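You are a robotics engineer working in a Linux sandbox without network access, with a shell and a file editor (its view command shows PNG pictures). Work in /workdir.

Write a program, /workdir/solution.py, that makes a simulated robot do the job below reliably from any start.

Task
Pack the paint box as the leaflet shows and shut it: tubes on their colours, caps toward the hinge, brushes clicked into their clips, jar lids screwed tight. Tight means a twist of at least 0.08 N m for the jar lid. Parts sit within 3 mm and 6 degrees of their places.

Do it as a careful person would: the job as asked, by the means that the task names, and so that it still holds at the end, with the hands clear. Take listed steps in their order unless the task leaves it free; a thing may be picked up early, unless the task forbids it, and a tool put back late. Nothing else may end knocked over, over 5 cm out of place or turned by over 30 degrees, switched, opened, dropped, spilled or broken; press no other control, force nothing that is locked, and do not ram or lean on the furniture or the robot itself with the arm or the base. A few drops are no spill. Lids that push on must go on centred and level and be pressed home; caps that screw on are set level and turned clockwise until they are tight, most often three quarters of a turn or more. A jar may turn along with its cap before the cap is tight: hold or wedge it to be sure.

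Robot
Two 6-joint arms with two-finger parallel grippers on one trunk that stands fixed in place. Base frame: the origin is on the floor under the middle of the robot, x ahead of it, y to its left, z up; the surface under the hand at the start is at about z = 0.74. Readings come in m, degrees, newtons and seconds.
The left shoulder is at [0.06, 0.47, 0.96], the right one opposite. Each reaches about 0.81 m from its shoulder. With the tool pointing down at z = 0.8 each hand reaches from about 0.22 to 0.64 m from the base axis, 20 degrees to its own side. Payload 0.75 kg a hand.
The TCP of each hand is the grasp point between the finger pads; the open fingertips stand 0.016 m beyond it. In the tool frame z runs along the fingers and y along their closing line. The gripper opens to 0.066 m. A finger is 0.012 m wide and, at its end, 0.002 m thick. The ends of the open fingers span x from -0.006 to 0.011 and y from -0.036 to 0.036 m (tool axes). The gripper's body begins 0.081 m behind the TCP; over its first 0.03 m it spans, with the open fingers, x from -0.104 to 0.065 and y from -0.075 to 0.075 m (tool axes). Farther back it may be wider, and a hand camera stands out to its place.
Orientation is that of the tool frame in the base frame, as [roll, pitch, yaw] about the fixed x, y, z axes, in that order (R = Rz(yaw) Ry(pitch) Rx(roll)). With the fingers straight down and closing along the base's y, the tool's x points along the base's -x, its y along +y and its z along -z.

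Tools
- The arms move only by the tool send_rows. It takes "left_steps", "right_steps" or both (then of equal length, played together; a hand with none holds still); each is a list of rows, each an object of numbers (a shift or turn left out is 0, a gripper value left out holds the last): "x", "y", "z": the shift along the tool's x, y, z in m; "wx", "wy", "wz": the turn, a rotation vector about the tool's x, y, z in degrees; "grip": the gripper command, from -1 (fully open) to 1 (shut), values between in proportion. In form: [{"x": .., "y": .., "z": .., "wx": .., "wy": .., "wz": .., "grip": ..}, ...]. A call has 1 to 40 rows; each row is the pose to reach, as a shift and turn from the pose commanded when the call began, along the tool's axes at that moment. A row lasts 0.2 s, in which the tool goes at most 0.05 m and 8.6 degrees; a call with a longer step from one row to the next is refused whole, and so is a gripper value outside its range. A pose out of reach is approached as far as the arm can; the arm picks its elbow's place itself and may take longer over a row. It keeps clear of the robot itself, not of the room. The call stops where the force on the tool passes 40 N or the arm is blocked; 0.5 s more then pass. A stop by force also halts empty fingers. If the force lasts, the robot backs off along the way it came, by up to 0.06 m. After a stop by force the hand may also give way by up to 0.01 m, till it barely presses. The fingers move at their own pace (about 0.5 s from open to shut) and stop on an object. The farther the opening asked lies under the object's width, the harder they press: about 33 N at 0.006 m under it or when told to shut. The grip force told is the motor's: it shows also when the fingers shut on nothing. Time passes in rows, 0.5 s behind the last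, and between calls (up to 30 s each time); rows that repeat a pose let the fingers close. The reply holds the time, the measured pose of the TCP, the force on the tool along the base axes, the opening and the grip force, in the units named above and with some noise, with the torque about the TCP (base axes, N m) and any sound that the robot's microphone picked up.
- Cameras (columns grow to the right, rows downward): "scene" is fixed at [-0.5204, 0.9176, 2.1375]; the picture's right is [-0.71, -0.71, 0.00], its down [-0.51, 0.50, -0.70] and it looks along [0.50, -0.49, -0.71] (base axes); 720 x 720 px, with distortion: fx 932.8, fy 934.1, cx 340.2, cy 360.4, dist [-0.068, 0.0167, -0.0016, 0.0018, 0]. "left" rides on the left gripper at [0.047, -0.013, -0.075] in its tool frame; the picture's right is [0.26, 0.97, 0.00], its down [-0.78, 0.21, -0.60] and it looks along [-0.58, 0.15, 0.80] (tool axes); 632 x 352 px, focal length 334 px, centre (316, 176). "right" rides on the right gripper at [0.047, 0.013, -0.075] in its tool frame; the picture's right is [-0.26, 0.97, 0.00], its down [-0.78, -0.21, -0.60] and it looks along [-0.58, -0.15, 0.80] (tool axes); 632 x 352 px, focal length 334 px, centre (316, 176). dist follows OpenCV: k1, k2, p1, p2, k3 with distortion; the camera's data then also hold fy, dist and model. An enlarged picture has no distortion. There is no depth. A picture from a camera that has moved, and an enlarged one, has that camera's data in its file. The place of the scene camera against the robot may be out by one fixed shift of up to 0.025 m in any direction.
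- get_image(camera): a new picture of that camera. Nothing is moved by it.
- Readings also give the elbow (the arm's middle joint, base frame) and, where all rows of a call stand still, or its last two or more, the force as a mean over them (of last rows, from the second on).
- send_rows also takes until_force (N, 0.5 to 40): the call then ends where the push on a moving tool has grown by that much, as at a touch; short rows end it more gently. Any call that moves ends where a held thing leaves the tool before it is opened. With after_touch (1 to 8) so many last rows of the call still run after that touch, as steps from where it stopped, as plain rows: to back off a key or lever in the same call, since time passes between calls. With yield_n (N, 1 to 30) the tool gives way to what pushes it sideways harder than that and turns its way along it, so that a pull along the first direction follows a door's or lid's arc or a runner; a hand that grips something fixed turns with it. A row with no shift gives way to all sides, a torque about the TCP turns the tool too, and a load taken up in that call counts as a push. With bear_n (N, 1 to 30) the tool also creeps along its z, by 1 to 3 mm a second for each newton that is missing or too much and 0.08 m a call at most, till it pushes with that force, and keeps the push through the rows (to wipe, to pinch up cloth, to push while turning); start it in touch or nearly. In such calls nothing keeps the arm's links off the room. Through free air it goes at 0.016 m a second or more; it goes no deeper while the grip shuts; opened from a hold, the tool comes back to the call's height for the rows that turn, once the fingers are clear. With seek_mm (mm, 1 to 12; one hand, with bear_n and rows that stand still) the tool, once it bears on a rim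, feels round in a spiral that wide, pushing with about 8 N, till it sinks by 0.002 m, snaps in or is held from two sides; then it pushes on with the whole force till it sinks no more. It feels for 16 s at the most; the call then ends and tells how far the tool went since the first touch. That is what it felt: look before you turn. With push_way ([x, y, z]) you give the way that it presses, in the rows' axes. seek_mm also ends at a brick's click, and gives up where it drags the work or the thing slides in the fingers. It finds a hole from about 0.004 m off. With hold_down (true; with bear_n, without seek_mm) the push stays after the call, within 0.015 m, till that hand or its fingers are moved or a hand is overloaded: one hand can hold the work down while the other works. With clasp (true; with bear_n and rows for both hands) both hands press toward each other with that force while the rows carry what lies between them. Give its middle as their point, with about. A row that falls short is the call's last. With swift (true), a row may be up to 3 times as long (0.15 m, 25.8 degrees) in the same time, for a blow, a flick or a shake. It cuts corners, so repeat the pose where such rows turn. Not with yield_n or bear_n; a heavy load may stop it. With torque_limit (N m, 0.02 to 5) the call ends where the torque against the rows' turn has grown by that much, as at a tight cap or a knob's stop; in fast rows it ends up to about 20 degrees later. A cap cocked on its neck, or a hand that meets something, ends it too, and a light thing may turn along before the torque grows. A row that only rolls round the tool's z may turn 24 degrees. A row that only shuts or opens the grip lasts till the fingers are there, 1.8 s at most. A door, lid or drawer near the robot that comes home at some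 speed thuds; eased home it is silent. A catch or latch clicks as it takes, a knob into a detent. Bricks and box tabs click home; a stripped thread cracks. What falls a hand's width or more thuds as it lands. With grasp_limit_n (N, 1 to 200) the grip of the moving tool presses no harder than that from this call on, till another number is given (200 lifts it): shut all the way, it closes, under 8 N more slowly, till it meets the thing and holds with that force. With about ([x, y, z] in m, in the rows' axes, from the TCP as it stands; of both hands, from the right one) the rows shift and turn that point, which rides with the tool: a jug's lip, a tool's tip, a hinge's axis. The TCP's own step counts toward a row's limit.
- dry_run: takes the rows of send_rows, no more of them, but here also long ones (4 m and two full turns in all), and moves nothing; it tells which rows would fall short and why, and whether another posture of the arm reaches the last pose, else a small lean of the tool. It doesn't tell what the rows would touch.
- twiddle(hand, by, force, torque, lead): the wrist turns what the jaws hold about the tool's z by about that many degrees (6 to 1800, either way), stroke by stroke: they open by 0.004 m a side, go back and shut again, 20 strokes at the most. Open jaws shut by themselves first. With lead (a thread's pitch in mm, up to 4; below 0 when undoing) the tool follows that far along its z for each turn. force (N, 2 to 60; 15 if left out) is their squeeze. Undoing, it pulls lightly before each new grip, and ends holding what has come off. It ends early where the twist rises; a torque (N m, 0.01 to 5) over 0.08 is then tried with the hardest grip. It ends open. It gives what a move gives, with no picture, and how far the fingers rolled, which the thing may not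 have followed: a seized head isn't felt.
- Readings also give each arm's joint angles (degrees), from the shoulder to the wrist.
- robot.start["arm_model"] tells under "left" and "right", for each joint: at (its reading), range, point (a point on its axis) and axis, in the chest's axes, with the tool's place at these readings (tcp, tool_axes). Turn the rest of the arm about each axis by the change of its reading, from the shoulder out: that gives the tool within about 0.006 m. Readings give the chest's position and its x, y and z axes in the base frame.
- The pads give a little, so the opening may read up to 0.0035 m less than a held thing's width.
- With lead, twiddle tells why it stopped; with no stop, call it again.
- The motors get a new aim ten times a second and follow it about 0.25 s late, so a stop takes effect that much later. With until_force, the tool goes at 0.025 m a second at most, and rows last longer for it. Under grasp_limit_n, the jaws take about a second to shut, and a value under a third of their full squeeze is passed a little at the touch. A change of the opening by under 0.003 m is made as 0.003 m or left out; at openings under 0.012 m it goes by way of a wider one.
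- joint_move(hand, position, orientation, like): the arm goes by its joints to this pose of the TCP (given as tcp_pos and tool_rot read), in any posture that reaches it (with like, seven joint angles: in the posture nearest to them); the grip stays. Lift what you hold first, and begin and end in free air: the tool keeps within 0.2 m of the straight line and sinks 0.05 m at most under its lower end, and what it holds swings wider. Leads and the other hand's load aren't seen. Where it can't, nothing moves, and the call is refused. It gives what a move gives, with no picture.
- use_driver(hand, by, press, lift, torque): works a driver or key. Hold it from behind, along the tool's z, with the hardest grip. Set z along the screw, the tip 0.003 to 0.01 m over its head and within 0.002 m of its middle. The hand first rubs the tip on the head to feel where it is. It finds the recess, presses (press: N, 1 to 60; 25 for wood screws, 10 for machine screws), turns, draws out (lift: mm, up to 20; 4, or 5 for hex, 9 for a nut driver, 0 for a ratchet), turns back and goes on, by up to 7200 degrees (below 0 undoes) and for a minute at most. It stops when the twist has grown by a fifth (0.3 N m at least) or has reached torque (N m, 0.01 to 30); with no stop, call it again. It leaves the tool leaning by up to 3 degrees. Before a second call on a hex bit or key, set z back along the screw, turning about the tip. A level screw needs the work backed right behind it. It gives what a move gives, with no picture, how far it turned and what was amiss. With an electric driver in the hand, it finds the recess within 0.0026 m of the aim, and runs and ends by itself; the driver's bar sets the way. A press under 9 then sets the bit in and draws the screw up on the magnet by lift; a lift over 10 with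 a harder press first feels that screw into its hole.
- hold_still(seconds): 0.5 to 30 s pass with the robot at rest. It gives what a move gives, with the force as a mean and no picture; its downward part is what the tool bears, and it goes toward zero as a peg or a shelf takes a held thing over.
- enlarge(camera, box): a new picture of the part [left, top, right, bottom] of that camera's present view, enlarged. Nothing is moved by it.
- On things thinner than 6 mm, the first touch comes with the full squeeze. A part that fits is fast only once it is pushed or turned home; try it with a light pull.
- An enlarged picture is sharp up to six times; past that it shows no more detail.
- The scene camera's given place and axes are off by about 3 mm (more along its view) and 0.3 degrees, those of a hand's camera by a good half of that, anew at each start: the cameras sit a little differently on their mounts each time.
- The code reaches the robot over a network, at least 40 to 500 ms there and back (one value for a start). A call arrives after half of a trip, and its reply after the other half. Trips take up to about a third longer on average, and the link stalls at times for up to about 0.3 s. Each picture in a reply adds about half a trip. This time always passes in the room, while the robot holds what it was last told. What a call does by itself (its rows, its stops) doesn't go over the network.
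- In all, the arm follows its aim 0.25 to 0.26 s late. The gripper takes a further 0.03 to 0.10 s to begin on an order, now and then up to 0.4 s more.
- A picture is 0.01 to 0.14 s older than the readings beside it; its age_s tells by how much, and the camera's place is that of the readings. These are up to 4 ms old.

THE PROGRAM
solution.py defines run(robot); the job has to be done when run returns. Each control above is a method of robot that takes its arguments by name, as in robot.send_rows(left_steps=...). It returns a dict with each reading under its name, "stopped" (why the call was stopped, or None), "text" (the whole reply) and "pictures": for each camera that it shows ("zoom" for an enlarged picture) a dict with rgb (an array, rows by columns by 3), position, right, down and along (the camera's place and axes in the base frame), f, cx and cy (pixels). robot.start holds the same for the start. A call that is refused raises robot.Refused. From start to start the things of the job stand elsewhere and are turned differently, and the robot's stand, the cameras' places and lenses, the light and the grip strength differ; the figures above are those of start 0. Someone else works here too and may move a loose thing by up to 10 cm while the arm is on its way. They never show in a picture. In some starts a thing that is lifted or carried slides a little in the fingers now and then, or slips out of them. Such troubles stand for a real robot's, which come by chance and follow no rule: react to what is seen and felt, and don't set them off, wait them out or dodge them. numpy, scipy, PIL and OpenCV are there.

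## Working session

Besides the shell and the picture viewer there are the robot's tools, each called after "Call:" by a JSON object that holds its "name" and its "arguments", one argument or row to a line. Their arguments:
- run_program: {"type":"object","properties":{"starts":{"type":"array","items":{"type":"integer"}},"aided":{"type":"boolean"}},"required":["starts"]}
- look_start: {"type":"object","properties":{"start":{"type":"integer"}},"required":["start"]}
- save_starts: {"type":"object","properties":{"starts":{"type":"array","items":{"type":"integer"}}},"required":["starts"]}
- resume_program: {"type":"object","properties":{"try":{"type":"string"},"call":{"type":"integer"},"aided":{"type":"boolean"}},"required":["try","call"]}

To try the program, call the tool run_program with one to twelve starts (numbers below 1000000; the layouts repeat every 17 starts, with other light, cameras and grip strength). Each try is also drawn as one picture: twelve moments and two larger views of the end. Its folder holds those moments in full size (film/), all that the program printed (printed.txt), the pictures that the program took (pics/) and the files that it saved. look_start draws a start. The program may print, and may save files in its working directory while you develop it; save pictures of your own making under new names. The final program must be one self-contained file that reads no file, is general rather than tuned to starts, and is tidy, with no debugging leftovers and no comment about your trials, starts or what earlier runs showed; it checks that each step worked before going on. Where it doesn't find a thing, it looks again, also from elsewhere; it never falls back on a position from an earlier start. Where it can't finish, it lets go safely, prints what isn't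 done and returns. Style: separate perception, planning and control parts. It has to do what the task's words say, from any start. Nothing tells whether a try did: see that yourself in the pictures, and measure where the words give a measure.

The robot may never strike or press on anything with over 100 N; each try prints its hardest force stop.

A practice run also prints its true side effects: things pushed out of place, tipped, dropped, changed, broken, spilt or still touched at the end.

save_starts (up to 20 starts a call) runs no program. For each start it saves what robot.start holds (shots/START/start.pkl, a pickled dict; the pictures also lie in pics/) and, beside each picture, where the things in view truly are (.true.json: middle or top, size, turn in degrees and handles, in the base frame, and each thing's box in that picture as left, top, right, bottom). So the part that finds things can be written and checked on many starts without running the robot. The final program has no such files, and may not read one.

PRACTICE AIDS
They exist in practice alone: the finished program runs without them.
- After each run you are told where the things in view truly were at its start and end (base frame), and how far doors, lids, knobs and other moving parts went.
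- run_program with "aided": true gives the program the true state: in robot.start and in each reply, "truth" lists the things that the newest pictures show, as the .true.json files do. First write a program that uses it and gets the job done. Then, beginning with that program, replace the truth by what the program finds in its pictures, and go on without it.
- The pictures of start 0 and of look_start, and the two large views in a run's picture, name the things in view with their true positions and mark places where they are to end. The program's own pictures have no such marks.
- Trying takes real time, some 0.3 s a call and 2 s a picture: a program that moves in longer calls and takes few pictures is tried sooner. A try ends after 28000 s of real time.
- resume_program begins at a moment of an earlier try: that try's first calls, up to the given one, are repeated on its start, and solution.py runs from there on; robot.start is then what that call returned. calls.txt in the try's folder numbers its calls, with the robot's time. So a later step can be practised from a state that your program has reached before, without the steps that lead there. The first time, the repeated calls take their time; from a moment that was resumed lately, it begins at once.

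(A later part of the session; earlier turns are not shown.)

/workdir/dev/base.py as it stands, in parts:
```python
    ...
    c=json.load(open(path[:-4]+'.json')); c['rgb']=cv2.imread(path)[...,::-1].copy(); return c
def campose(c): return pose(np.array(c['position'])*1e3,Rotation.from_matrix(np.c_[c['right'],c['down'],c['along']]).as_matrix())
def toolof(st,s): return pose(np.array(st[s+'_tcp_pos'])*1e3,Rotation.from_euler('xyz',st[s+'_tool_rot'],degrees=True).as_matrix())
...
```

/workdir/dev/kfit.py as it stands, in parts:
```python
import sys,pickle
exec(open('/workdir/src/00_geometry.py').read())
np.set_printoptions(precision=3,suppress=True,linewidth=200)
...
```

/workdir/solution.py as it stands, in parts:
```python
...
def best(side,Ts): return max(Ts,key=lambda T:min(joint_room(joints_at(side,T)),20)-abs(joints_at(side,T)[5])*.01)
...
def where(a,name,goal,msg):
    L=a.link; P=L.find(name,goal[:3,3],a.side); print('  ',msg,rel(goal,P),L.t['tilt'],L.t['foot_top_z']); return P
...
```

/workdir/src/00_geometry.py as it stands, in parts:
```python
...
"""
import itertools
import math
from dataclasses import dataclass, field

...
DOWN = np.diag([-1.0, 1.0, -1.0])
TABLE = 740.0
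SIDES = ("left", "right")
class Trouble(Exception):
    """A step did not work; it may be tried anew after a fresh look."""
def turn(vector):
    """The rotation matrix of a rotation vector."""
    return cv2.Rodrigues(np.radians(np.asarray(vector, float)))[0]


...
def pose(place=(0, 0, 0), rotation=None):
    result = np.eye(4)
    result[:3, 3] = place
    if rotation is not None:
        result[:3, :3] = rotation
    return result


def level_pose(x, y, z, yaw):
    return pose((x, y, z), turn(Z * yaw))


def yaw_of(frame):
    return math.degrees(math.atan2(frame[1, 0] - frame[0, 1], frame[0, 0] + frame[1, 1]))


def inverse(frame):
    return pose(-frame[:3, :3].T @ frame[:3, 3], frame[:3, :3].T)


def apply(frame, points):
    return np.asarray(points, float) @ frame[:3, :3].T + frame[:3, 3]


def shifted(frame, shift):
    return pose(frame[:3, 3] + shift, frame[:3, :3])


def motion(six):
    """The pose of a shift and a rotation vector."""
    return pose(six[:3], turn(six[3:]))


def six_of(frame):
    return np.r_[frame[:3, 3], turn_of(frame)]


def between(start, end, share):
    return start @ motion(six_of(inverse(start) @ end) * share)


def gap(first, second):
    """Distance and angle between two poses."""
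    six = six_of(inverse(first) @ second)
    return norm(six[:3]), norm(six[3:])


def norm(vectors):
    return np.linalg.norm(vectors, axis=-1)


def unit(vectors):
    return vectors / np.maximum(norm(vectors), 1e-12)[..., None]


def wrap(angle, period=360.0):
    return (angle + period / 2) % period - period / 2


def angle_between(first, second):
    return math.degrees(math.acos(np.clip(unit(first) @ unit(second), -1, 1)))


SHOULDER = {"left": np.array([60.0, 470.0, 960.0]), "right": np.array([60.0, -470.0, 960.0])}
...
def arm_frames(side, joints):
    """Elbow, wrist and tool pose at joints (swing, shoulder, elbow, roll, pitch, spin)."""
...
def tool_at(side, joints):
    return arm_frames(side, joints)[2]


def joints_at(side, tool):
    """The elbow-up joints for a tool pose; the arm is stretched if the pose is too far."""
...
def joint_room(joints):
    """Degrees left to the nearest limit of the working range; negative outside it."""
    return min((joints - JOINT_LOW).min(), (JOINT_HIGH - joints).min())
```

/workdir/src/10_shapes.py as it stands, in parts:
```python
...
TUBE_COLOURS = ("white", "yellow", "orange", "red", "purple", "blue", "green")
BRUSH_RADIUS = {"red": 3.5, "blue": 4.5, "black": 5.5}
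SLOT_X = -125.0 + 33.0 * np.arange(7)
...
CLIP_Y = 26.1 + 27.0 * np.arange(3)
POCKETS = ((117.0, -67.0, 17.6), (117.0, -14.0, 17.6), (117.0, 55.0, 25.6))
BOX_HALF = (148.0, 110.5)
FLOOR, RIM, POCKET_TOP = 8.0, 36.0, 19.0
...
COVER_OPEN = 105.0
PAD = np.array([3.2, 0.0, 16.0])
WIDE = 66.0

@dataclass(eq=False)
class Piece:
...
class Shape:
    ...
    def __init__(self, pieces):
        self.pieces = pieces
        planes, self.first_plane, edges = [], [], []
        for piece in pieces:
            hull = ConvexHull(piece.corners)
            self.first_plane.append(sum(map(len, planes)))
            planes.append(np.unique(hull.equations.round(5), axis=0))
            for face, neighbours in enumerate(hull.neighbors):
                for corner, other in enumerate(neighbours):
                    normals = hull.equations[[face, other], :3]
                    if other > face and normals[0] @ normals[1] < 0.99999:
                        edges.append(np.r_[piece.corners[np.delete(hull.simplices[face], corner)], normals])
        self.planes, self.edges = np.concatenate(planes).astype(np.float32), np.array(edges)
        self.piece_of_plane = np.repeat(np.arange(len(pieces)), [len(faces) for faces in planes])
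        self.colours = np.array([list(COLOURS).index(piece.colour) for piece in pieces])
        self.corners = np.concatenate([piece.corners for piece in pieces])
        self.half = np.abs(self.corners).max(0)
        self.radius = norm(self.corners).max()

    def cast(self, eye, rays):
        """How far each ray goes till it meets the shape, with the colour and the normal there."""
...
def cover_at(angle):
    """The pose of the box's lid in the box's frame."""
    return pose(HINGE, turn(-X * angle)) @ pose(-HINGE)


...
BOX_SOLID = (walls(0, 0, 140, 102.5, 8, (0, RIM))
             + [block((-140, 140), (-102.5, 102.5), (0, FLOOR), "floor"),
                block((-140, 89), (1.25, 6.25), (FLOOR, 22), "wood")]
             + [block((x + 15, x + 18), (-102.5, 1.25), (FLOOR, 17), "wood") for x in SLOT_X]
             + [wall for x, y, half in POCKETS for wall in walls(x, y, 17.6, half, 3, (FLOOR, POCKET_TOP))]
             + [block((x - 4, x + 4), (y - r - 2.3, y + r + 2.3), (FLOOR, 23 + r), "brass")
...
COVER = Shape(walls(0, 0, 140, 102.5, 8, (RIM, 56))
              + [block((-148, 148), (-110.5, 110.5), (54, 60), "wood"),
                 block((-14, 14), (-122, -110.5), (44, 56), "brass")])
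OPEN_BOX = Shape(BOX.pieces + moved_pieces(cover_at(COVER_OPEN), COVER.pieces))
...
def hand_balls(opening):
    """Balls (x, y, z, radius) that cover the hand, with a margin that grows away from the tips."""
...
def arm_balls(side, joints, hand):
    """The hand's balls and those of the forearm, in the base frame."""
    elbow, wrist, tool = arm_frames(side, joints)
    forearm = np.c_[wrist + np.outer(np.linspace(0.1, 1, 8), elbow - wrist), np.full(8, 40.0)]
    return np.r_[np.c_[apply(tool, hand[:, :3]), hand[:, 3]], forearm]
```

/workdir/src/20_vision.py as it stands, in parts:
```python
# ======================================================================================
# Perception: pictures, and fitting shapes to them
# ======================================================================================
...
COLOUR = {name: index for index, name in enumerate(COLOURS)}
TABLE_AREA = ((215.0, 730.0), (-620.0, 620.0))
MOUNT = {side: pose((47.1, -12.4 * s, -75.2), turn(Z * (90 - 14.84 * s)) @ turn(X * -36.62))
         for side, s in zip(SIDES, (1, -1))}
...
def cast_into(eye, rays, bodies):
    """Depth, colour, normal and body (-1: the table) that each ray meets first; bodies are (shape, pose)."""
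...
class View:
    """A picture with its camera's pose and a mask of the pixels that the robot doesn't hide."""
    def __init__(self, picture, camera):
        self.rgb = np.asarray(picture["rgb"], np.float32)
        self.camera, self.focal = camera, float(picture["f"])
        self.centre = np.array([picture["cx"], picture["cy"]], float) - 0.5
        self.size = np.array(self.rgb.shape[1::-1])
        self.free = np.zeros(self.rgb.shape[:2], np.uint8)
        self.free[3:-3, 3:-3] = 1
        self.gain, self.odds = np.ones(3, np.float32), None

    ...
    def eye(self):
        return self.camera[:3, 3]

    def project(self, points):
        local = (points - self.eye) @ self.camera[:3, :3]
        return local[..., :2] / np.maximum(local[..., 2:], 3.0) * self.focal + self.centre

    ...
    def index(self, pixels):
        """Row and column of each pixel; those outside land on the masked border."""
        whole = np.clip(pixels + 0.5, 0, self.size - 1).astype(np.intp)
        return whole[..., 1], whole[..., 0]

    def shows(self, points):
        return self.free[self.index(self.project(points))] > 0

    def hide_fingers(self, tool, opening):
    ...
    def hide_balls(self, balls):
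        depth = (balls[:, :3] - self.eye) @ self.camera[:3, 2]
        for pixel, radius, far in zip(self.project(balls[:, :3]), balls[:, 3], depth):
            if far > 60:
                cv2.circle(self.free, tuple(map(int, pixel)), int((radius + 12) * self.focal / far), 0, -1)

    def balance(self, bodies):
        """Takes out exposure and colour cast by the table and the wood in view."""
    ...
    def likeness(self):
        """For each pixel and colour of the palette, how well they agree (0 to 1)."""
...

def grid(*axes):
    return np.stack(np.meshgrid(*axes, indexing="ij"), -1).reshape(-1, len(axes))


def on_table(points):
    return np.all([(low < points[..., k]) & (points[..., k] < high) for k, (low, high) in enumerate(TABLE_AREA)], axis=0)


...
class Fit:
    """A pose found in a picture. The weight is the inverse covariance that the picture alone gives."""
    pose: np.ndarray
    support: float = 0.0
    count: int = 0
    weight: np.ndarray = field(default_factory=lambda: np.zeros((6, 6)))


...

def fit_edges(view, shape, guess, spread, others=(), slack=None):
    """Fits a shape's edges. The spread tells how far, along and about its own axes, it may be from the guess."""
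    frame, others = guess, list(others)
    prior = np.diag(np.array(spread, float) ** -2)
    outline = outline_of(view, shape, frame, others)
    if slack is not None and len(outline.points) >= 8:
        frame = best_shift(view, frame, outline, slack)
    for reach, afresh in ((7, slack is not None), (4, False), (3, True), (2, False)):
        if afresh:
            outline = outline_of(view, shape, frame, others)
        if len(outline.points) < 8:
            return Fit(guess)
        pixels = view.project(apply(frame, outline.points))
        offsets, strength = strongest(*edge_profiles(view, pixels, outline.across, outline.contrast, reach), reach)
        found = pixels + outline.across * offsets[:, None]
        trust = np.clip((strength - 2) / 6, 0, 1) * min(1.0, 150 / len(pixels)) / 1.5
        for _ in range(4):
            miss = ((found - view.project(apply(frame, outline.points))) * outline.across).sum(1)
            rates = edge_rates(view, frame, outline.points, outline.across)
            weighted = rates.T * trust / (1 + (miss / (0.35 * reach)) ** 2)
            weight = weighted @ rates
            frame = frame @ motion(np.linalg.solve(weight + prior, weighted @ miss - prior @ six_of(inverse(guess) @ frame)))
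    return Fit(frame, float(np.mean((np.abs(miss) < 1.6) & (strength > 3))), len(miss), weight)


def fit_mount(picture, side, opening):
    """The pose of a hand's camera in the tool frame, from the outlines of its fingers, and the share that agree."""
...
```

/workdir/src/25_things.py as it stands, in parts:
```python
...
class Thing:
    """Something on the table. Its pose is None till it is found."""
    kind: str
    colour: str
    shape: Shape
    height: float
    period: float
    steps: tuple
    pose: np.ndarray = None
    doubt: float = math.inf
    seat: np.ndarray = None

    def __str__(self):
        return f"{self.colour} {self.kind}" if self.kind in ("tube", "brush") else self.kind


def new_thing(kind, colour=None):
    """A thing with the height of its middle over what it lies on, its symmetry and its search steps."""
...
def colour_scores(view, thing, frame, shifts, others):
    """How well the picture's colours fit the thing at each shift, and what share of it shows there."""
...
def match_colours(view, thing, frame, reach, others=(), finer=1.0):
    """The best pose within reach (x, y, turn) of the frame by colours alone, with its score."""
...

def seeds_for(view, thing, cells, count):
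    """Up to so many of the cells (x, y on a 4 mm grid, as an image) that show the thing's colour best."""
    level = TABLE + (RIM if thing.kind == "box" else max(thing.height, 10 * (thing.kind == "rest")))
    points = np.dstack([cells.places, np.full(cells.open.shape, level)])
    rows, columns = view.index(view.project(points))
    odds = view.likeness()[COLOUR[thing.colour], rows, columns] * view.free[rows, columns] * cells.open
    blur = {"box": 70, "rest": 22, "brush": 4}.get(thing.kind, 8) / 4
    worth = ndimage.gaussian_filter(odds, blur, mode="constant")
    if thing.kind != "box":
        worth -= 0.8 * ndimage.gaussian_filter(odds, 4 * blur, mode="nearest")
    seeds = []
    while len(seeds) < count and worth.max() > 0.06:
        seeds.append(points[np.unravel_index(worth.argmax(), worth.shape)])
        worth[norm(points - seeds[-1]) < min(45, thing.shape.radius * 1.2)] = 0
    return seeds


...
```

```bash
cd /workdir && python3 - <<'EOF'
p='src/20_vision.py'; s=open(p).read()
s=s.replace('''def fit_edges(view, shape, guess, spread, others=(), slack=None):
    """Fits a shape's edges. The spread tells how far, along and about its own axes, it may be from the guess."""
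    frame, others = guess, list(others)
    prior = np.diag(np.array(spread, float) ** -2)
''','''def spread_of(sigmas, axes=np.eye(3)):
    """The covariance of shifts along and turns about the given axes."""
    both = np.kron(np.eye(2), axes)
    return both @ np.diag(np.square(sigmas)) @ both.T


def fit_edges(view, shape, guess, spread, others=(), slack=None):
    """Fits a shape's edges. The spread is the covariance of the guess, in the shape's own axes."""
    frame, others, prior = guess, list(others), np.linalg.inv(spread)
''').replace('''    """A pose found in a picture. The weight is the inverse covariance that the picture alone gives."""''','''    """A pose found in a picture, the share and number of edge points that support it, and its covariance."""''').replace('''    weight: np.ndarray = field(default_factory=lambda: np.zeros((6, 6)))''','''    spread: np.ndarray = None''').replace("len(miss), weight)","len(miss), np.linalg.inv(weight + prior))")
open(p,'w').write(s)
p='src/00_geometry.py'; s=open(p).read()
s=s.replace("import itertools\n","import copy\nimport itertools\n").replace("dataclass, field","dataclass")
s=s.replace('''def norm(vectors):''','''def grid(*axes):
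    return np.stack(np.meshgrid(*axes, indexing="ij"), -1).reshape(-1, len(axes))


def norm(vectors):''')
open(p,'w').write(s)
p='src/20_vision.py'; s=open(p).read()
s=s.replace('''def grid(*axes):
    return np.stack(np.meshgrid(*axes, indexing="ij"), -1).reshape(-1, len(axes))


''','')
open(p,'w').write(s)
p='src/10_shapes.py'; s=open(p).read()
s=s.replace('''        self.radius = norm(self.corners).max()
''','''        self.radius = norm(self.corners).max()
        self.bounds = np.array([(piece.corners.min(0), piece.corners.max(0)) for piece in pieces])
''')
open(p,'w').write(s)
p='src/25_things.py'; s=open(p).read()
s=s.replace('''    """Something on the table. Its pose is None till it is found."""''','''    """Something on the table. Its pose is None till it is found; doubt is how far off that pose may be."""''')
s=s.replace('''    seat: np.ndarray = None
''','''    seat: np.ndarray = None
    in_box: np.ndarray = None
    packed: bool = False
''')
a=s.index('def seeds_for')
s=s[:a]+'''CELL = 4.0
CELLS = grid(np.arange(196, 840, CELL), np.arange(-720, 720, CELL)).reshape(161, 360, 2)


def at_level(places, height):
    return np.concatenate([places, np.full(places.shape[:-1] + (1,), height)], axis=-1)


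def seeds_for(view, thing, cells, level, count):
    """Up to so many places among the given cells that show the thing's colour best."""
    points = at_level(CELLS, level + {"box": RIM, "rest": 10}.get(thing.kind, 0))
    rows, columns = view.index(view.project(points))
    odds = view.likeness()[COLOUR[thing.colour], rows, columns] * view.free[rows, columns]
    blur = {"box": 70, "rest": 16, "brush": 4}.get(thing.kind, 8) / CELL
    worth = ndimage.gaussian_filter(odds * cells, blur, mode="constant")
    if thing.kind != "box":
        worth -= 0.8 * ndimage.gaussian_filter(odds, 4 * blur, mode="nearest")
    seeds = []
    while len(seeds) < count and worth.max() > 0.07:
        seeds.append(CELLS[np.unravel_index(worth.argmax(), worth.shape)])
        worth[norm(CELLS - seeds[-1]) < min(60, thing.shape.radius * 1.2)] = 0
    return seeds


def search(view, thing, cells, level, others=(), count=3):
    """Likely poses of the thing with its middle at that level, the best first, with their scores."""
    found = []
    reach = (140, 140) if thing.kind == "box" else np.maximum(thing.shape.half[:2] * 0.85, thing.steps[:2])
    for seed in seeds_for(view, thing, cells, level, count):
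        score, frame = match_colours(view, thing, level_pose(*seed, level, 0), (*reach, 180), others)
        if score > 0.12:
            found.append(match_colours(view, thing, frame, 1.01 * np.array(thing.steps), others, 1 / 3))
    return sorted(found, key=lambda entry: -entry[0])


def footprint_distance(shape, frame, places):
    """How far places (x, y) lie outside the rectangle under a shape; negative inside."""
    corners = shape.corners @ (turn(-Z * yaw_of(frame)) @ frame[:3, :3]).T
    low, high = corners.min(0)[:2], corners.max(0)[:2]
    local = (places - frame[:2, 3]) @ turn(Z * yaw_of(frame))[:2, :2]
    beyond = np.maximum(low - local, local - high)
    return norm(np.maximum(beyond, 0)) + np.minimum(beyond.max(-1), 0)
'''
open(p,'w').write(s)
EOF
cat > src/30_world.py <<'EOF'


class Calibration:
    """How the arms truly lie against their readings, learnt from pictures of the box, and the box's place.

    For each arm the state holds joint offsets, a shift of its base and an offset of its tool.
    """
    ARM = {"left": slice(0, 15), "right": slice(15, 30)}
    BOX = slice(30, 33)

    def __init__(self):
        self.state = np.zeros(33)
        self.spread = np.diag(np.square(([1.5] * 6 + [1, 1, 2] + [0.7] * 3 + [0.25] * 3) * 2 + [30, 30, 5]))
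        self.mount = dict(MOUNT)

    @property
    def box(self):
        x, y, yaw = self.state[self.BOX]
        return level_pose(x, y, TABLE, yaw)

    def tool(self, side, joints, state=None):
        """The true pose of the tool at these read joints."""
        errors = (self.state if state is None else state)[self.ARM[side]]
        return shifted(tool_at(side, joints + errors[:6]), errors[6:9]) @ motion(errors[9:])

    def joints(self, side, tool):
        """The read joints at which the tool truly has this pose."""
        errors = self.state[self.ARM[side]]
        joints = joints_at(side, shifted(tool @ inverse(motion(errors[9:])), -errors[6:9]))
        return joints - errors[:6]

    def put_box(self, frame, shift, angle):
        self.state[self.BOX] = *frame[:2, 3], yaw_of(frame)
        self.spread[self.BOX] = self.spread[:, self.BOX] = 0
        self.loosen_box(shift, angle)

    def loosen_box(self, shift, angle):
        self.spread[self.BOX, self.BOX] += np.diag(np.square([shift, shift, angle]))

    def rates(self, side, joints):
        """The box's pose in the tool frame, and how it changes with the state."""
        def seen(state):
            x, y, yaw = state[self.BOX]
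            return inverse(self.tool(side, joints, state)) @ level_pose(x, y, TABLE, yaw)
        now, rates = seen(self.state), np.zeros((6, 33))
        for k in np.r_[self.ARM[side], self.BOX]:
            rates[:, k] = six_of(inverse(now) @ seen(self.state + 0.01 * np.eye(33)[k])) / 0.01
        return now, rates

    def noise(self, side, rates):
        at_tool = rates[:, self.ARM[side]][:, 9:]
        return at_tool @ spread_of([0.35] * 3 + [0.1] * 3) @ at_tool.T

    def box_spread(self, side, joints):
        """The covariance, in the box's axes, of where that hand will see the box."""
        _, rates = self.rates(side, joints)
        return rates @ self.spread @ rates.T + self.noise(side, rates)

    def learn(self, side, joints, fit):
        """Takes in a sight of the box, unless it is at odds with what is known."""
        seen, before = inverse(self.tool(side, joints)) @ fit.pose, self.state
        for _ in range(3):
            expected, rates = self.rates(side, joints)
            surprise = six_of(inverse(expected) @ seen) + rates @ (self.state - before)
            weight = np.linalg.inv(rates @ self.spread @ rates.T + self.noise(side, rates) + 2 * fit.spread)
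            gain = self.spread @ rates.T @ weight
            self.state = before + gain @ surprise
        if surprise @ weight @ surprise > 30:
            self.state = before
            return False
        self.spread = self.spread - gain @ rates @ self.spread
        self.spread = (self.spread + self.spread.T) / 2
        return True


class World:
    """What is known of the table and the things on it."""

    def __init__(self):
        self.calibration = Calibration()
        self.box, self.rest = new_thing("box"), new_thing("rest")
        self.cover = COVER_OPEN
        self.tubes = [new_thing("tube", colour) for colour in TUBE_COLOURS]
        self.brushes = [new_thing("brush", colour) for colour in BRUSH_RADIUS]
        self.tin = new_thing("tin")
        self.jars = [new_thing("jar"), new_thing("jar")]
        self.lids = [new_thing("lid"), new_thing("lid")]
        self.parts = self.tubes + self.brushes + [self.tin] + self.jars + self.lids
        for tube, x in zip(self.tubes, SLOT_X):
            tube.seat = pose((x, -51.0, 17.5))
        for brush, y in zip(self.brushes, CLIP_Y):
            brush.seat = pose((-27, y, 21 + BRUSH_RADIUS[brush.colour]))
        for part, (x, y, _) in zip(self.jars + [self.tin], POCKETS):
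            part.seat = pose((x, y, FLOOR + part.height))
        for lid, (x, y, _) in zip(self.lids, POCKETS):
            lid.seat = pose((x, y, 45.0))
        self.clear = np.zeros(CELLS.shape[:2], bool)
        self.unseen = on_table(CELLS).astype(float)

    def put_box(self, frame):
        self.box.pose = frame
        for part in self.parts:
            if part.in_box is not None:
                part.pose = frame @ part.in_box

    def put(self, thing, frame, doubt):
        """Notes a thing's pose (None: it is lost). What lies in the box moves with it from then on."""
        thing.pose, thing.doubt, thing.in_box = frame, doubt, None
        if frame is not None and (np.abs(apply(inverse(self.box.pose), frame[:3, 3])[:2]) < BOX_HALF).all():
            thing.in_box = inverse(self.box.pose) @ frame

    def known(self, *skipped):
        return [thing for thing in [self.rest] + self.parts if thing.pose is not None and thing not in skipped]

    def bodies(self, *skipped):
        """The shape and pose of all that is known."""
        bodies = [(thing.shape, thing.pose) for thing in self.known(*skipped)]
        if self.box.pose is not None:
            bodies.append((COVER, self.box.pose @ cover_at(self.cover)))
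            if self.box not in skipped:
                bodies.append((BOX, self.box.pose))
        return bodies

    def clutter(self):
        """The cells that have never been seen to be bare table or to lie by a known thing."""
        for thing in self.known() + [self.box]:
            self.clear |= footprint_distance(thing.shape, thing.pose, CELLS) < (50 if thing is self.box else 24)
        return ndimage.binary_opening(~self.clear & (CELLS[..., 0] > TABLE_AREA[0][0] + 10), np.ones((7, 7)))


class Eyes:
    """Takes pictures and keeps the world up to date from them."""

    def __init__(self, link, world):
        self.link, self.world, self.calibration = link, world, world.calibration
        self.masks = {}

    def robot_balls(self, side):
        joints = self.link.joints(side)
        elbow = arm_frames(side, joints)[0]
        upper = np.r_[np.linspace(SHOULDER[side], elbow, 8), np.linspace(SHOULDER[side] - 200 * Z, SHOULDER[side], 5)]
        return np.r_[arm_balls(side, joints, hand_balls(self.link.opening(side))), np.c_[upper, np.full(13, 50.0)]]

    def calibrate_mount(self, side):
        picture = self.link.picture(side)
        mount, agreement = fit_mount(picture, side, self.link.opening(side))
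        self.calibration.mount[side] = mount if agreement > 0.5 else MOUNT[side]
        self.masks[side] = View(picture, self.calibration.mount[side])
        self.masks[side].hide_fingers(np.eye(4), WIDE)
        return agreement > 0.8

    def hand_view(self, side):
        tool = self.calibration.tool(side, self.link.joints(side))
        view = View(self.link.picture(side), tool @ self.calibration.mount[side])
        view.side, view.tool = side, tool
        view.hide_fingers(tool, self.link.opening(side))
        view.hide_balls(self.robot_balls(SIDES[side == "left"]))
        view.balance(self.world.bodies())
        return view

    def scene_view(self, middle, radius):
        """An enlarged picture, from the fixed camera, of the table round a place."""
        whole = self.link.start["pictures"]["scene"]
        overview = View(whole, camera_of(whole))
        ring = np.array([(radius * math.cos(a), radius * math.sin(a), z) for a in np.arange(8) * np.pi / 4 for z in (0, 150)])
        pixels = overview.project(ring + (*middle[:2], TABLE))
        size = min(np.ptp(pixels, axis=0).max(), overview.size.min())
        corner = np.clip((pixels.min(0) + pixels.max(0) - size) / 2, 0, overview.size - size)
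        picture = self.link.enlarged("scene", np.r_[corner, corner + size])
        view = View(picture, camera_of(picture))
        for side in SIDES:
            view.hide_balls(self.robot_balls(side))
        view.balance(self.world.bodies())
        return view

    def find_box(self):
        """Finds the box anywhere on the table, roughly, with the fixed camera."""
        box = self.world.box
        view = self.scene_view((470, 0), 430)
        for _, frame in search(view, box, on_table(CELLS) & (np.abs(CELLS[..., 1]) < 350), TABLE, count=2):
            fit = fit_edges(view, OPEN_BOX, frame, spread_of((15, 15, 1, 0.4, 0.4, 5)), slack=(12, 12, 5))
            if fit.support > 0.5:
                self.calibration.put_box(fit.pose, 18, 1.5)
                self.world.put_box(self.calibration.box)
                return True
        return False

    def fit_box(self, view, guess, spread, reach):
        """Fits the box near the guess; by its colours first if it may be far from it."""
        self.world.put_box(guess)
        if max(reach[:2]) > 12 or reach[2] > 5:
            others = [(part.shape, part.pose) for part in self.world.known() if part.in_box is None]
            _, guess = match_colours(view, self.world.box, guess, reach, others)
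            _, guess = match_colours(view, self.world.box, guess, (12.1, 12.1, 8.1), others, 1 / 3)
            self.world.put_box(guess)
        slack = np.clip(reach, (2.5, 2.5, 1), (9, 9, 4))
        fit = fit_edges(view, BOX, guess, spread, self.world.bodies(self.world.box), slack)
        self.world.put_box(self.calibration.box)
        return fit

    def see_box(self, view, insist=True):
        """Whether the box is found in a hand's view; then view.box is its pose as this view has it."""
        calibration, joints = self.calibration, self.link.joints(view.side)
        spread = calibration.box_spread(view.side, joints)
        reach = 3 * np.sqrt(np.diag(spread))[[0, 1, 5]]
        spread = 3 * spread + spread_of((1.5, 1.5, 0.5, 0.15, 0.15, 0.4))
        fit = self.fit_box(view, calibration.box, spread, reach)
        if fit.support < 0.66 and insist:
            spread = spread + spread_of((10, 10, 0, 0, 0, 5))
            fit = self.fit_box(view, calibration.box, spread, np.maximum(reach, (121, 121, 25)))
            if fit.support > 0.75 and fit.count > 120:
                calibration.put_box(fit.pose, 10, 3)
        if fit.support < 0.66 or fit.count < 50:
            return False
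        if not calibration.learn(view.side, joints, fit):
            calibration.loosen_box(10, 3)
            if not calibration.learn(view.side, joints, fit):
                return False
        self.world.put_box(calibration.box)
        tool = calibration.tool(view.side, joints)
        view.box = tool @ inverse(view.tool) @ fit.pose
        view.tool, view.camera = tool, tool @ calibration.mount[view.side]
        return True

    def confirm(self, view, thing, guess, spread, slack):
        """The thing's pose if its edges and colours both show near the guess, else None."""
        others = self.world.bodies(thing)
        fit = fit_edges(view, thing.shape, guess, spread, others, slack)
        score, share = colour_scores(view, thing, fit.pose, np.zeros((1, 3)), others)
        good = fit.count >= 14 and share[0] > 0.3 and fit.support > 0.6 and score[0] > 0.25 and fit.support + score[0] > 1.1
        return fit.pose if good else None

    def share_shown(self, view, thing):
        return colour_scores(view, thing, thing.pose, np.zeros((1, 3)), self.world.bodies(thing))[1][0]

    def note(self, view, thing, frame):
        far = norm(frame[:3, 3] - view.eye)
        if view.side is None or far > 220:
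            frame = pose(frame[:3, 3], frame[:3, :3])
        self.world.put(thing, frame, 35.0 if view.side is None else 1.0 + far / 80)

    def see(self, view, thing):
        """Whether the thing is found at or near its known pose, which is then brought up to date."""
        guess = thing.pose
        if angle_between(guess[:3, 2], Z) < 6:
            guess = level_pose(*guess[:3, 3], yaw_of(guess))
        spread = spread_of((8, 8, 2, 0.7, 0.7, 8 if thing.period > 1 else 0.1))
        slack = (5, 5, 5 * (thing.period > 1))
        frame = self.confirm(view, thing, guess, spread, slack) if thing.doubt < 8 else None
        if frame is None:
            reach = 14 + 1.5 * min(thing.doubt, 30)
            _, guess = match_colours(view, thing, guess, (reach, reach, 16), self.world.bodies(thing))
            frame = self.confirm(view, thing, guess, spread, slack)
        if frame is not None:
            self.note(view, thing, frame)
        return frame is not None

    def seek(self, view, thing):
        """Whether the thing is found anywhere on the table in this view."""
        world = self.world
        cells = on_table(CELLS) | on_table(CELLS - (40, 0)) | on_table(CELLS + (15, 0))
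        cells &= footprint_distance(BOX, world.box.pose, CELLS) > 0
        rivals = [other for other in world.known(thing) if "brush" not in (other.kind, thing.kind)]
        for other in rivals:
            cells &= footprint_distance(other.shape, other.pose, CELLS) > 0
        if view.side is not None:
            cells &= norm(at_level(CELLS, TABLE) - view.eye) < 620
        spread = spread_of((8, 8, 1.5, 0.5, 0.5, 8 if thing.period > 1 else 0.1))
        for score, guess in search(view, thing, cells, TABLE + thing.height, world.bodies(thing)):
            frame = self.confirm(view, thing, guess, spread, (4, 4, 5 * (thing.period > 1))) if score > 0.33 else None
            if frame is not None and all(footprint_distance(o.shape, o.pose, frame[:2, 3]) > 4 for o in rivals):
                self.note(view, thing, frame)
                return True
        return False

    def see_bare_table(self, view):
        points = at_level(CELLS, TABLE)
        rows, columns = view.index(view.project(points))
        shown = (view.free[rows, columns] > 0) & (norm(points - view.eye) < 750)
        bare = shown & (view.likeness()[COLOUR["table"], rows, columns] > 0.4)
        self.world.clear |= bare
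        self.world.unseen[ndimage.binary_erosion(shown, iterations=6) & (norm(points - view.eye) < 520)] *= 0.3
        self.world.unseen[ndimage.binary_erosion(bare, iterations=2)] = 0

    def take_stock(self, view):
        """Looks for everything in a view from high up."""
        self.see_box(view, insist=False)
        for thing in [self.world.rest] + self.world.parts:
            if thing.pose is None:
                self.seek(view, thing)
            elif thing.in_box is None and self.share_shown(view, thing) > 0.85 \
                    and 1 + norm(thing.pose[:3, 3] - view.eye) / 80 < thing.doubt + 1:
                self.see(view, thing)
        self.see_bare_table(view)

    def see_held(self, view, thing, held):
        """The pose of a held thing in the tool frame, starting from the one expected; None if it doesn't show."""
        guess, others = view.tool @ held, self.world.bodies(thing)
        axes, slack = held[:3, :3].T, np.abs(held[:3, :3].T @ (7, 0, 0)) * (1, 1, 0)
        if thing.period == 1:
            slack = (4, 4, 0)
        fits = [fit_edges(view, thing.shape, guess, spread_of(sigmas, axes), others, shifts)
                for sigmas, shifts in (((1.5, 0.5, 1.0, 0.7, 1.5, 1.0), None), ((5, 0.7, 3, 1.5, 6, 2), slack))]
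        fit = fits[fits[1].support > fits[0].support + 0.06]
        return inverse(view.tool) @ fit.pose if fit.support > 0.55 and fit.count >= 12 else None


def camera_of(picture):
    axes = Rotation.from_matrix(np.c_[picture["right"], picture["down"], picture["along"]]).as_matrix()
    return pose(1000 * np.array(picture["position"]), axes)
EOF
sed -i 's/        self.gain, self.odds = np.ones(3, np.float32), None/&\n        self.side = self.tool = self.box = None/' src/20_vision.py
cat > src/40_plan.py <<'EOF'

# ======================================================================================
# Planning
# ======================================================================================

TALL = 240.0


class Solids:
    """Blocks that the arm has to keep clear of."""

    def __init__(self):
        self.axes, self.middles, self.halves = np.zeros((0, 3, 3)), np.zeros((0, 3)), np.zeros((0, 3))

    def add(self, frame, bounds):
        bounds = np.asarray(bounds, float).reshape(-1, 2, 3)
        self.axes = np.r_[self.axes, np.tile(frame[:3, :3], (len(bounds), 1, 1))]
        self.middles = np.r_[self.middles, apply(frame, bounds.mean(1))]
        self.halves = np.r_[self.halves, (bounds[:, 1] - bounds[:, 0]) / 2]
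        return self

    def distances(self, points, which):
        beyond = np.abs((points[None] - self.middles[which, None]) @ self.axes[which]) - self.halves[which, None]
        return norm(np.maximum(beyond, 0)) + np.minimum(beyond.max(2), 0)

    def clearance(self, balls, enough=30.0):
        """The least distance from the balls to any block, up to what is enough."""
        probes = balls[::9]
        reach = (norm(balls[:, None, :3] - probes[:, :3]) + balls[:, 3:]).min(1).max() if len(self.axes) > 12 else 1e9
        near = self.distances(probes[:, :3], slice(None)).min(1) < reach + enough
        return float((self.distances(balls[:, :3], near) - balls[:, 3]).min(initial=enough))


def solids_of(world, *skipped, detailed=False):
    """The table, the robot's stand, the known things, and tall blocks wherever the table isn't known to be bare."""
    solids = Solids().add(np.eye(4), [((-500, -1200, 0), (1500, 1200, TABLE)), ((-500, -700, 0), (165, 700, TABLE + 40))])
    for shape, frame in world.bodies(*skipped):
        whole = (shape.bounds[:, 0].min(0), shape.bounds[:, 1].max(0))
        solids.add(frame, shape.bounds[:len(BOX_SOLID)] if detailed or shape is COVER else whole)
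    tiles = world.clutter()[:160].reshape(32, 5, 72, 5).mean((1, 3)) > 0.3
    for row, filled in enumerate(tiles):
        for first, last in np.flatnonzero(np.diff(np.r_[0, filled, 0])).reshape(-1, 2):
            low, high = CELLS[5 * row, 5 * first] - 2, CELLS[5 * row + 4, 5 * last - 1] + 2
            solids.add(np.eye(4), ((*low, TABLE), (*high, TABLE + TALL)))
    return solids


def with_load(hand, thing, held):
    """The hand's balls together with points all over the thing that it holds."""
    points = grid(*(np.linspace(-half, half, max(2, int(half / 7))) for half in thing.shape.half))
    return np.r_[hand, np.c_[apply(held, points), np.zeros(len(points))]]


def joint_cost(start, end):
    return norm((end - start) * (1, 1, 1, 0.3, 0.3, 0.12))


def route(side, start, end, hand, solids):
    """Joint waypoints from start to end that keep clear of the solids, raised or drawn back as needed."""
    def room(joints):
        return solids.clearance(arm_balls(side, joints, hand))

    def aside(joints, up, back):
        tool = tool_at(side, joints)
        return joints_at(side, shifted(tool, Z * up + back * unit((SHOULDER[side] - tool[:3, 3]) * (1, 1, 0))))

    ends = [(tool_at(side, joints)[:3, 3], room(joints)) for joints in (start, end)]
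    verdicts = {}

    def passable(first, second):
        key = first.tobytes() + second.tobytes()
        if key not in verdicts:
            count = max(1, math.ceil(np.abs((second - first) / (1.6, 1.6, 1.6, 4, 4, 8)).max()))
            order = sorted(range(1, count + 1), key=lambda k: -(k & -k))
            verdicts[key] = all(room(joints) >= margin(joints) for joints in (first + (second - first) * k / count for k in order))
        return verdicts[key]

    def margin(joints):
        place = tool_at(side, joints)[:3, 3]
        return min(22.0, *(min(0.75 * left, left - 1) + 0.15 * norm(place - spot) for spot, left in ends))

    moves = list(itertools.product((0, 40, 90, 150, 220, 290), (0, 60, 130, 210, 300)))
    leaving, coming = ([joints] + [q for q in (aside(joints, *move) for move in moves[1:])
                                   if joint_room(q) > -2 and np.abs(q - joints).max() < 100] for joints in (start, end))
    ways = sorted(((start, a, b, end) for a in leaving for b in coming),
                  key=lambda way: sum(map(joint_cost, way, way[1:])))
    for way in ways:
        if all(passable(way[k], way[k + 1]) for k in (0, 2, 1)):
            return list(way[1:])
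    raise Trouble("the arm has no free way")


def viewpoint(side, mask, points, distance, now, world, solids, used=()):
    """A tool pose from which a hand's camera sees the points well, with its merit; (None, -inf) if there is none."""
    middle, hand = points.mean(0), hand_balls(WIDE)
    view, mount = copy.copy(mask), mask.camera
    sight = unit(np.array([0.0, -0.25, 1.0]))
    aim = pose(rotation=turn(unit(np.cross(sight, Z)) * angle_between(sight, Z)))
    home = math.degrees(math.atan2(*(SHOULDER[side] - middle)[1::-1]))
    slants = [(0, 0)] + [(tilt, home + off) for tilt in (15, 30, 45) for off in (-100, -50, 0, 50, 100)]
    cover, options = [(COVER, world.box.pose @ cover_at(world.cover))], []
    for (tilt, heading), roll, far in itertools.product(slants, range(0, 360, 30), (distance, 0.85 * distance)):
        axes = turn(Z * heading) @ turn(Y * tilt) @ turn(Z * roll) @ DOWN
        view.camera = pose(middle - axes[:, 2] * far, axes) @ aim
        tool = view.camera @ inverse(mount)
        joints = joints_at(side, tool)
        if joint_room(joints) < 4:
            continue
        shown = view.shows(points) & (cast_into(view.eye, unit(points - view.eye), cover)[3] < 0)
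        merit = shown.mean() - 0.12 * (tilt / 45) ** 2 - 0.0012 * joint_cost(now, joints)
        merit -= sum(0.5 * math.exp(-(joint_cost(other, joints) + 0.2 * abs(other[5] - joints[5])) / 35) for other in used)
        options.append((merit, tool, joints))
    for merit, tool, joints in sorted(options, key=lambda option: -option[0]):
        if solids.clearance(arm_balls(side, joints, hand)) >= 25:
            return tool, merit
    return None, -math.inf
EOF
cat > src/50_control.py <<'EOF'

# ======================================================================================
# Control
# ======================================================================================


class Link:
    """The calls to the robot and its latest readings, in millimetres."""

    def __init__(self, robot):
        self.robot, self.start, self.readings = robot, robot.start, robot.start

    def call(self, name, **arguments):
        try:
            reply = getattr(self.robot, name)(**arguments)
        except self.robot.Refused as refusal:
            raise Trouble(f"{name} was refused: {refusal}") from refusal
        if "left_tcp_pos" in reply:
            self.readings = reply
        return reply

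    def picture(self, camera):
        return self.call("get_image", camera=camera)["pictures"][camera]

    def enlarged(self, camera, box):
        return self.call("enlarge", camera=camera, box=[int(edge) for edge in box])["pictures"]["zoom"]

    def read_tool(self, side):
        angles = Rotation.from_euler("xyz", self.readings[f"{side}_tool_rot"], degrees=True)
        return pose(1000 * np.array(self.readings[f"{side}_tcp_pos"]), angles.as_matrix())

    def joints(self, side):
        return joints_at(side, self.read_tool(side))

    def opening(self, side):
        return 1000 * self.readings[f"{side}_grip_width"]


class Lag:
    """How far each joint comes to rest short of its aim, by gravity and friction; refined with every free move."""

    def __init__(self):
        self.sense = np.ones(6)
        self.factors = np.array([[0, 0.18, 0, 0], [-1.1, 1.05, -0.35, 0.12], [-0.15, 0.35, 0.1, 0.1],
                                 [0, 0.15, 0, 0], [0, 0.22, 0.1, 0], [0, 0.2, 0, 0]])
        self.spread = np.array([np.diag(np.square([0.3, 0.12, 0.1, 0.05]))] * 6)

    def terms(self, joints):
        upper, fore, hand = np.radians(np.cumsum(joints[[1, 2, 4]]))
        upper, fore, hand = 0.6 * math.cos(upper) + 3 * math.sin(upper), 3 * math.sin(fore), 2 * math.sin(hand)
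        load = np.array([0, upper + 0.55 * fore + 0.2 * hand - 3.3, fore + 0.4 * hand - 2.3, 0, hand, 0])
        return np.c_[np.ones(6), self.sense, load, load * self.sense]

    def at(self, joints):
        return (self.terms(joints) * self.factors).sum(1)

    def learn(self, joints, lag, which):
        for k, terms in zip(np.flatnonzero(which), self.terms(joints)[which]):
            spread = self.spread[k]
            spread[0, 0] += 0.04 ** 2
            gain = spread @ terms / (terms @ spread @ terms + 0.17 ** 2)
            self.factors[k] += gain * (lag[k] - terms @ self.factors[k])
            self.spread[k] = spread - np.outer(gain, terms @ spread)


class Arm:
    """Moves one arm to true poses. Its aim is the pose last commanded, as the robot reads poses."""
    STIFFNESS = np.array([0.75, 4.6, 3.96, 0.175, 0.65, 0.18])
    NOTICEABLE = np.array([0.04, 0.06, 0.08, 0.12, 0.1, 0.15])

    def __init__(self, link, side, calibration):
        self.link, self.side, self.calibration = link, side, calibration
        self.lag, self.aim = Lag(), link.read_tool(side)
        self.load = self.held = None

    @property
    def joints(self):
        return self.link.joints(self.side)

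    @property
    def tool(self):
        return self.calibration.tool(self.side, self.joints)

    @property
    def opening(self):
        return self.link.opening(self.side)

    def rows_to(self, aims):
        sixes = (six_of(inverse(self.aim) @ aim) * (0.001, 0.001, 0.001, 1, 1, 1) for aim in aims)
        return [dict(zip(("x", "y", "z", "wx", "wy", "wz"), map(float, six))) for six in sixes]

    def send(self, aims, opening=None, expect_stop=False, **options):
        """Sends aims as rows. A stop or a pose out of reach makes the robot's aim the measured pose."""
        for first in range(0, len(aims), 40):
            rows = self.rows_to(aims[first:first + 40])
            if opening is not None:
                rows = [dict(row, grip=float(np.clip(1 - 2 * opening / WIDE, -1, 1))) for row in rows]
            reply = self.link.call("send_rows", **{f"{self.side}_steps": rows}, **options)
            self.aim = aims[first + len(rows) - 1]
            if reply["stopped"] or "out of reach" in reply["text"]:
                self.aim = self.link.read_tool(self.side)
                if not (reply["stopped"] and expect_stop):
                    raise Trouble(reply["stopped"] or "a pose was out of reach")
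                break
        return reply

    def set_aim(self):
        """Commands the present pose outright, in free air, so that the aim is known again."""
        aim = tool_at(self.side, self.joints + self.lag.factors[:, 0])
        self.link.call("joint_move", hand=self.side, position=list(aim[:3, 3] / 1000),
                       orientation=list(Rotation.from_matrix(aim[:3, :3]).as_euler("xyz", degrees=True)))
        self.aim = aim

    def aims_between(self, first, last, step):
        far, angle = gap(tool_at(self.side, first), tool_at(self.side, last))
        count = max(1, math.ceil(max(1.15 * far / step, angle / 7, np.abs(last - first).max() / 7.5,
                                     np.abs(last - first)[:3].max() / 3.2)))
        return [tool_at(self.side, joints) for joints in np.linspace(first, last, count + 1)[1:]]

    def follow(self, path, opening=None, step=38, free=True, **options):
        """Goes through read joints, aiming beyond each by the lag expected there."""
        joints, aim, aims, run = self.joints, joints_at(self.side, self.aim), [], np.zeros(6)
        for target in path:
            moving = np.abs(target - joints) > self.NOTICEABLE
            sense = np.where(moving, np.sign(target - joints), self.lag.sense)
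            run = np.where(sense == self.lag.sense, run, 0) + np.abs(target - joints) * moving
            self.lag.sense = sense
            joints, last, aim = np.where(moving, target, joints), aim, np.where(moving, target + self.lag.at(target), aim)
            aims += self.aims_between(last, aim, step)
        reply = self.send(aims + aims[-1:], opening, **options)
        if free:
            lag = aim - self.joints
            if np.abs(lag - self.lag.at(self.joints))[run > 0.1].max(initial=0) < 1.6:
                self.lag.learn(self.joints, lag, run > 0.1)
        return reply

    def move(self, *tools, step=20, **options):
        """Goes in straight lines through true poses."""
        path = []
        for start, end in zip((self.tool,) + tools, tools):
            far, angle = gap(start, end)
            count = max(1, math.ceil(max(1.3 * far / step, angle / 5)))
            path += [self.calibration.joints(self.side, between(start, end, k / count)) for k in range(1, count + 1)]
        if min(map(joint_room, path[len(path) // 2:])) < -6:
            raise Trouble("a pose lies outside the arm's range")
        return self.follow(path, step=max(step, 25), **options)

    def settle(self, tool, within=0.8, tries=3):
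        """Comes to rest at a true pose, in free air, by repeated small moves."""
        for _ in range(tries):
            if norm(apply(self.tool, PAD) - apply(tool, PAD)) < within and gap(self.tool, tool)[1] < 1:
                break
            self.move(tool)

    def grip(self, opening, force=None):
        return self.send([self.aim] * 2, opening, **({} if force is None else {"grasp_limit_n": force}))

    def sag_for(self, force):
        """The joint offsets with which the fingertips push with this force (N, base axes) on what stops them."""
        joints = self.joints
        rates = np.array([apply(tool_at(self.side, joints + 0.01 * axis), PAD) for axis in np.eye(6)])
        rates = (rates - apply(tool_at(self.side, joints), PAD)) / 1000 / math.radians(0.01)
        return rates @ force / self.STIFFNESS

    def shift_aim(self, joints, rows=3, **options):
        """Moves the aim by so much in each joint, whatever the arm does."""
        first = joints_at(self.side, self.aim)
        aims = [tool_at(self.side, q) for q in np.linspace(first, first + joints, rows + 1)[1:]]
        return self.send(aims + aims[-1:], **options)

    def can_reach(self, tool):
        """Asks the robot whether its own body leaves room for a true pose."""
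        last = self.calibration.joints(self.side, tool)
        aims = [tool_at(self.side, q) for q in np.linspace(self.joints, last, 7)[1:]]
        above = [shifted(aim, Z * 50) for aim in aims[:-1]]
        reply = self.link.call("dry_run", **{f"{self.side}_steps": self.rows_to(above + aims[-1:])})
        return "row 6" not in reply["text"]
EOF
cat > src/60_job.py <<'EOF'

# ======================================================================================
# The job
# ======================================================================================

PARKED = {"left": np.array([5.0, -22, 112, 0, 90, 0]), "right": np.array([-5.0, -22, 112, 0, 90, 0])}


class Worker:
    """Getting about and looking round."""

    def __init__(self, robot):
        self.link, self.world = Link(robot), World()
        self.calibration = self.world.calibration
        self.eyes = Eyes(self.link, self.world)
        self.arms = {side: Arm(self.link, side, self.calibration) for side in SIDES}

    def travel(self, arm, tool, opening=None):
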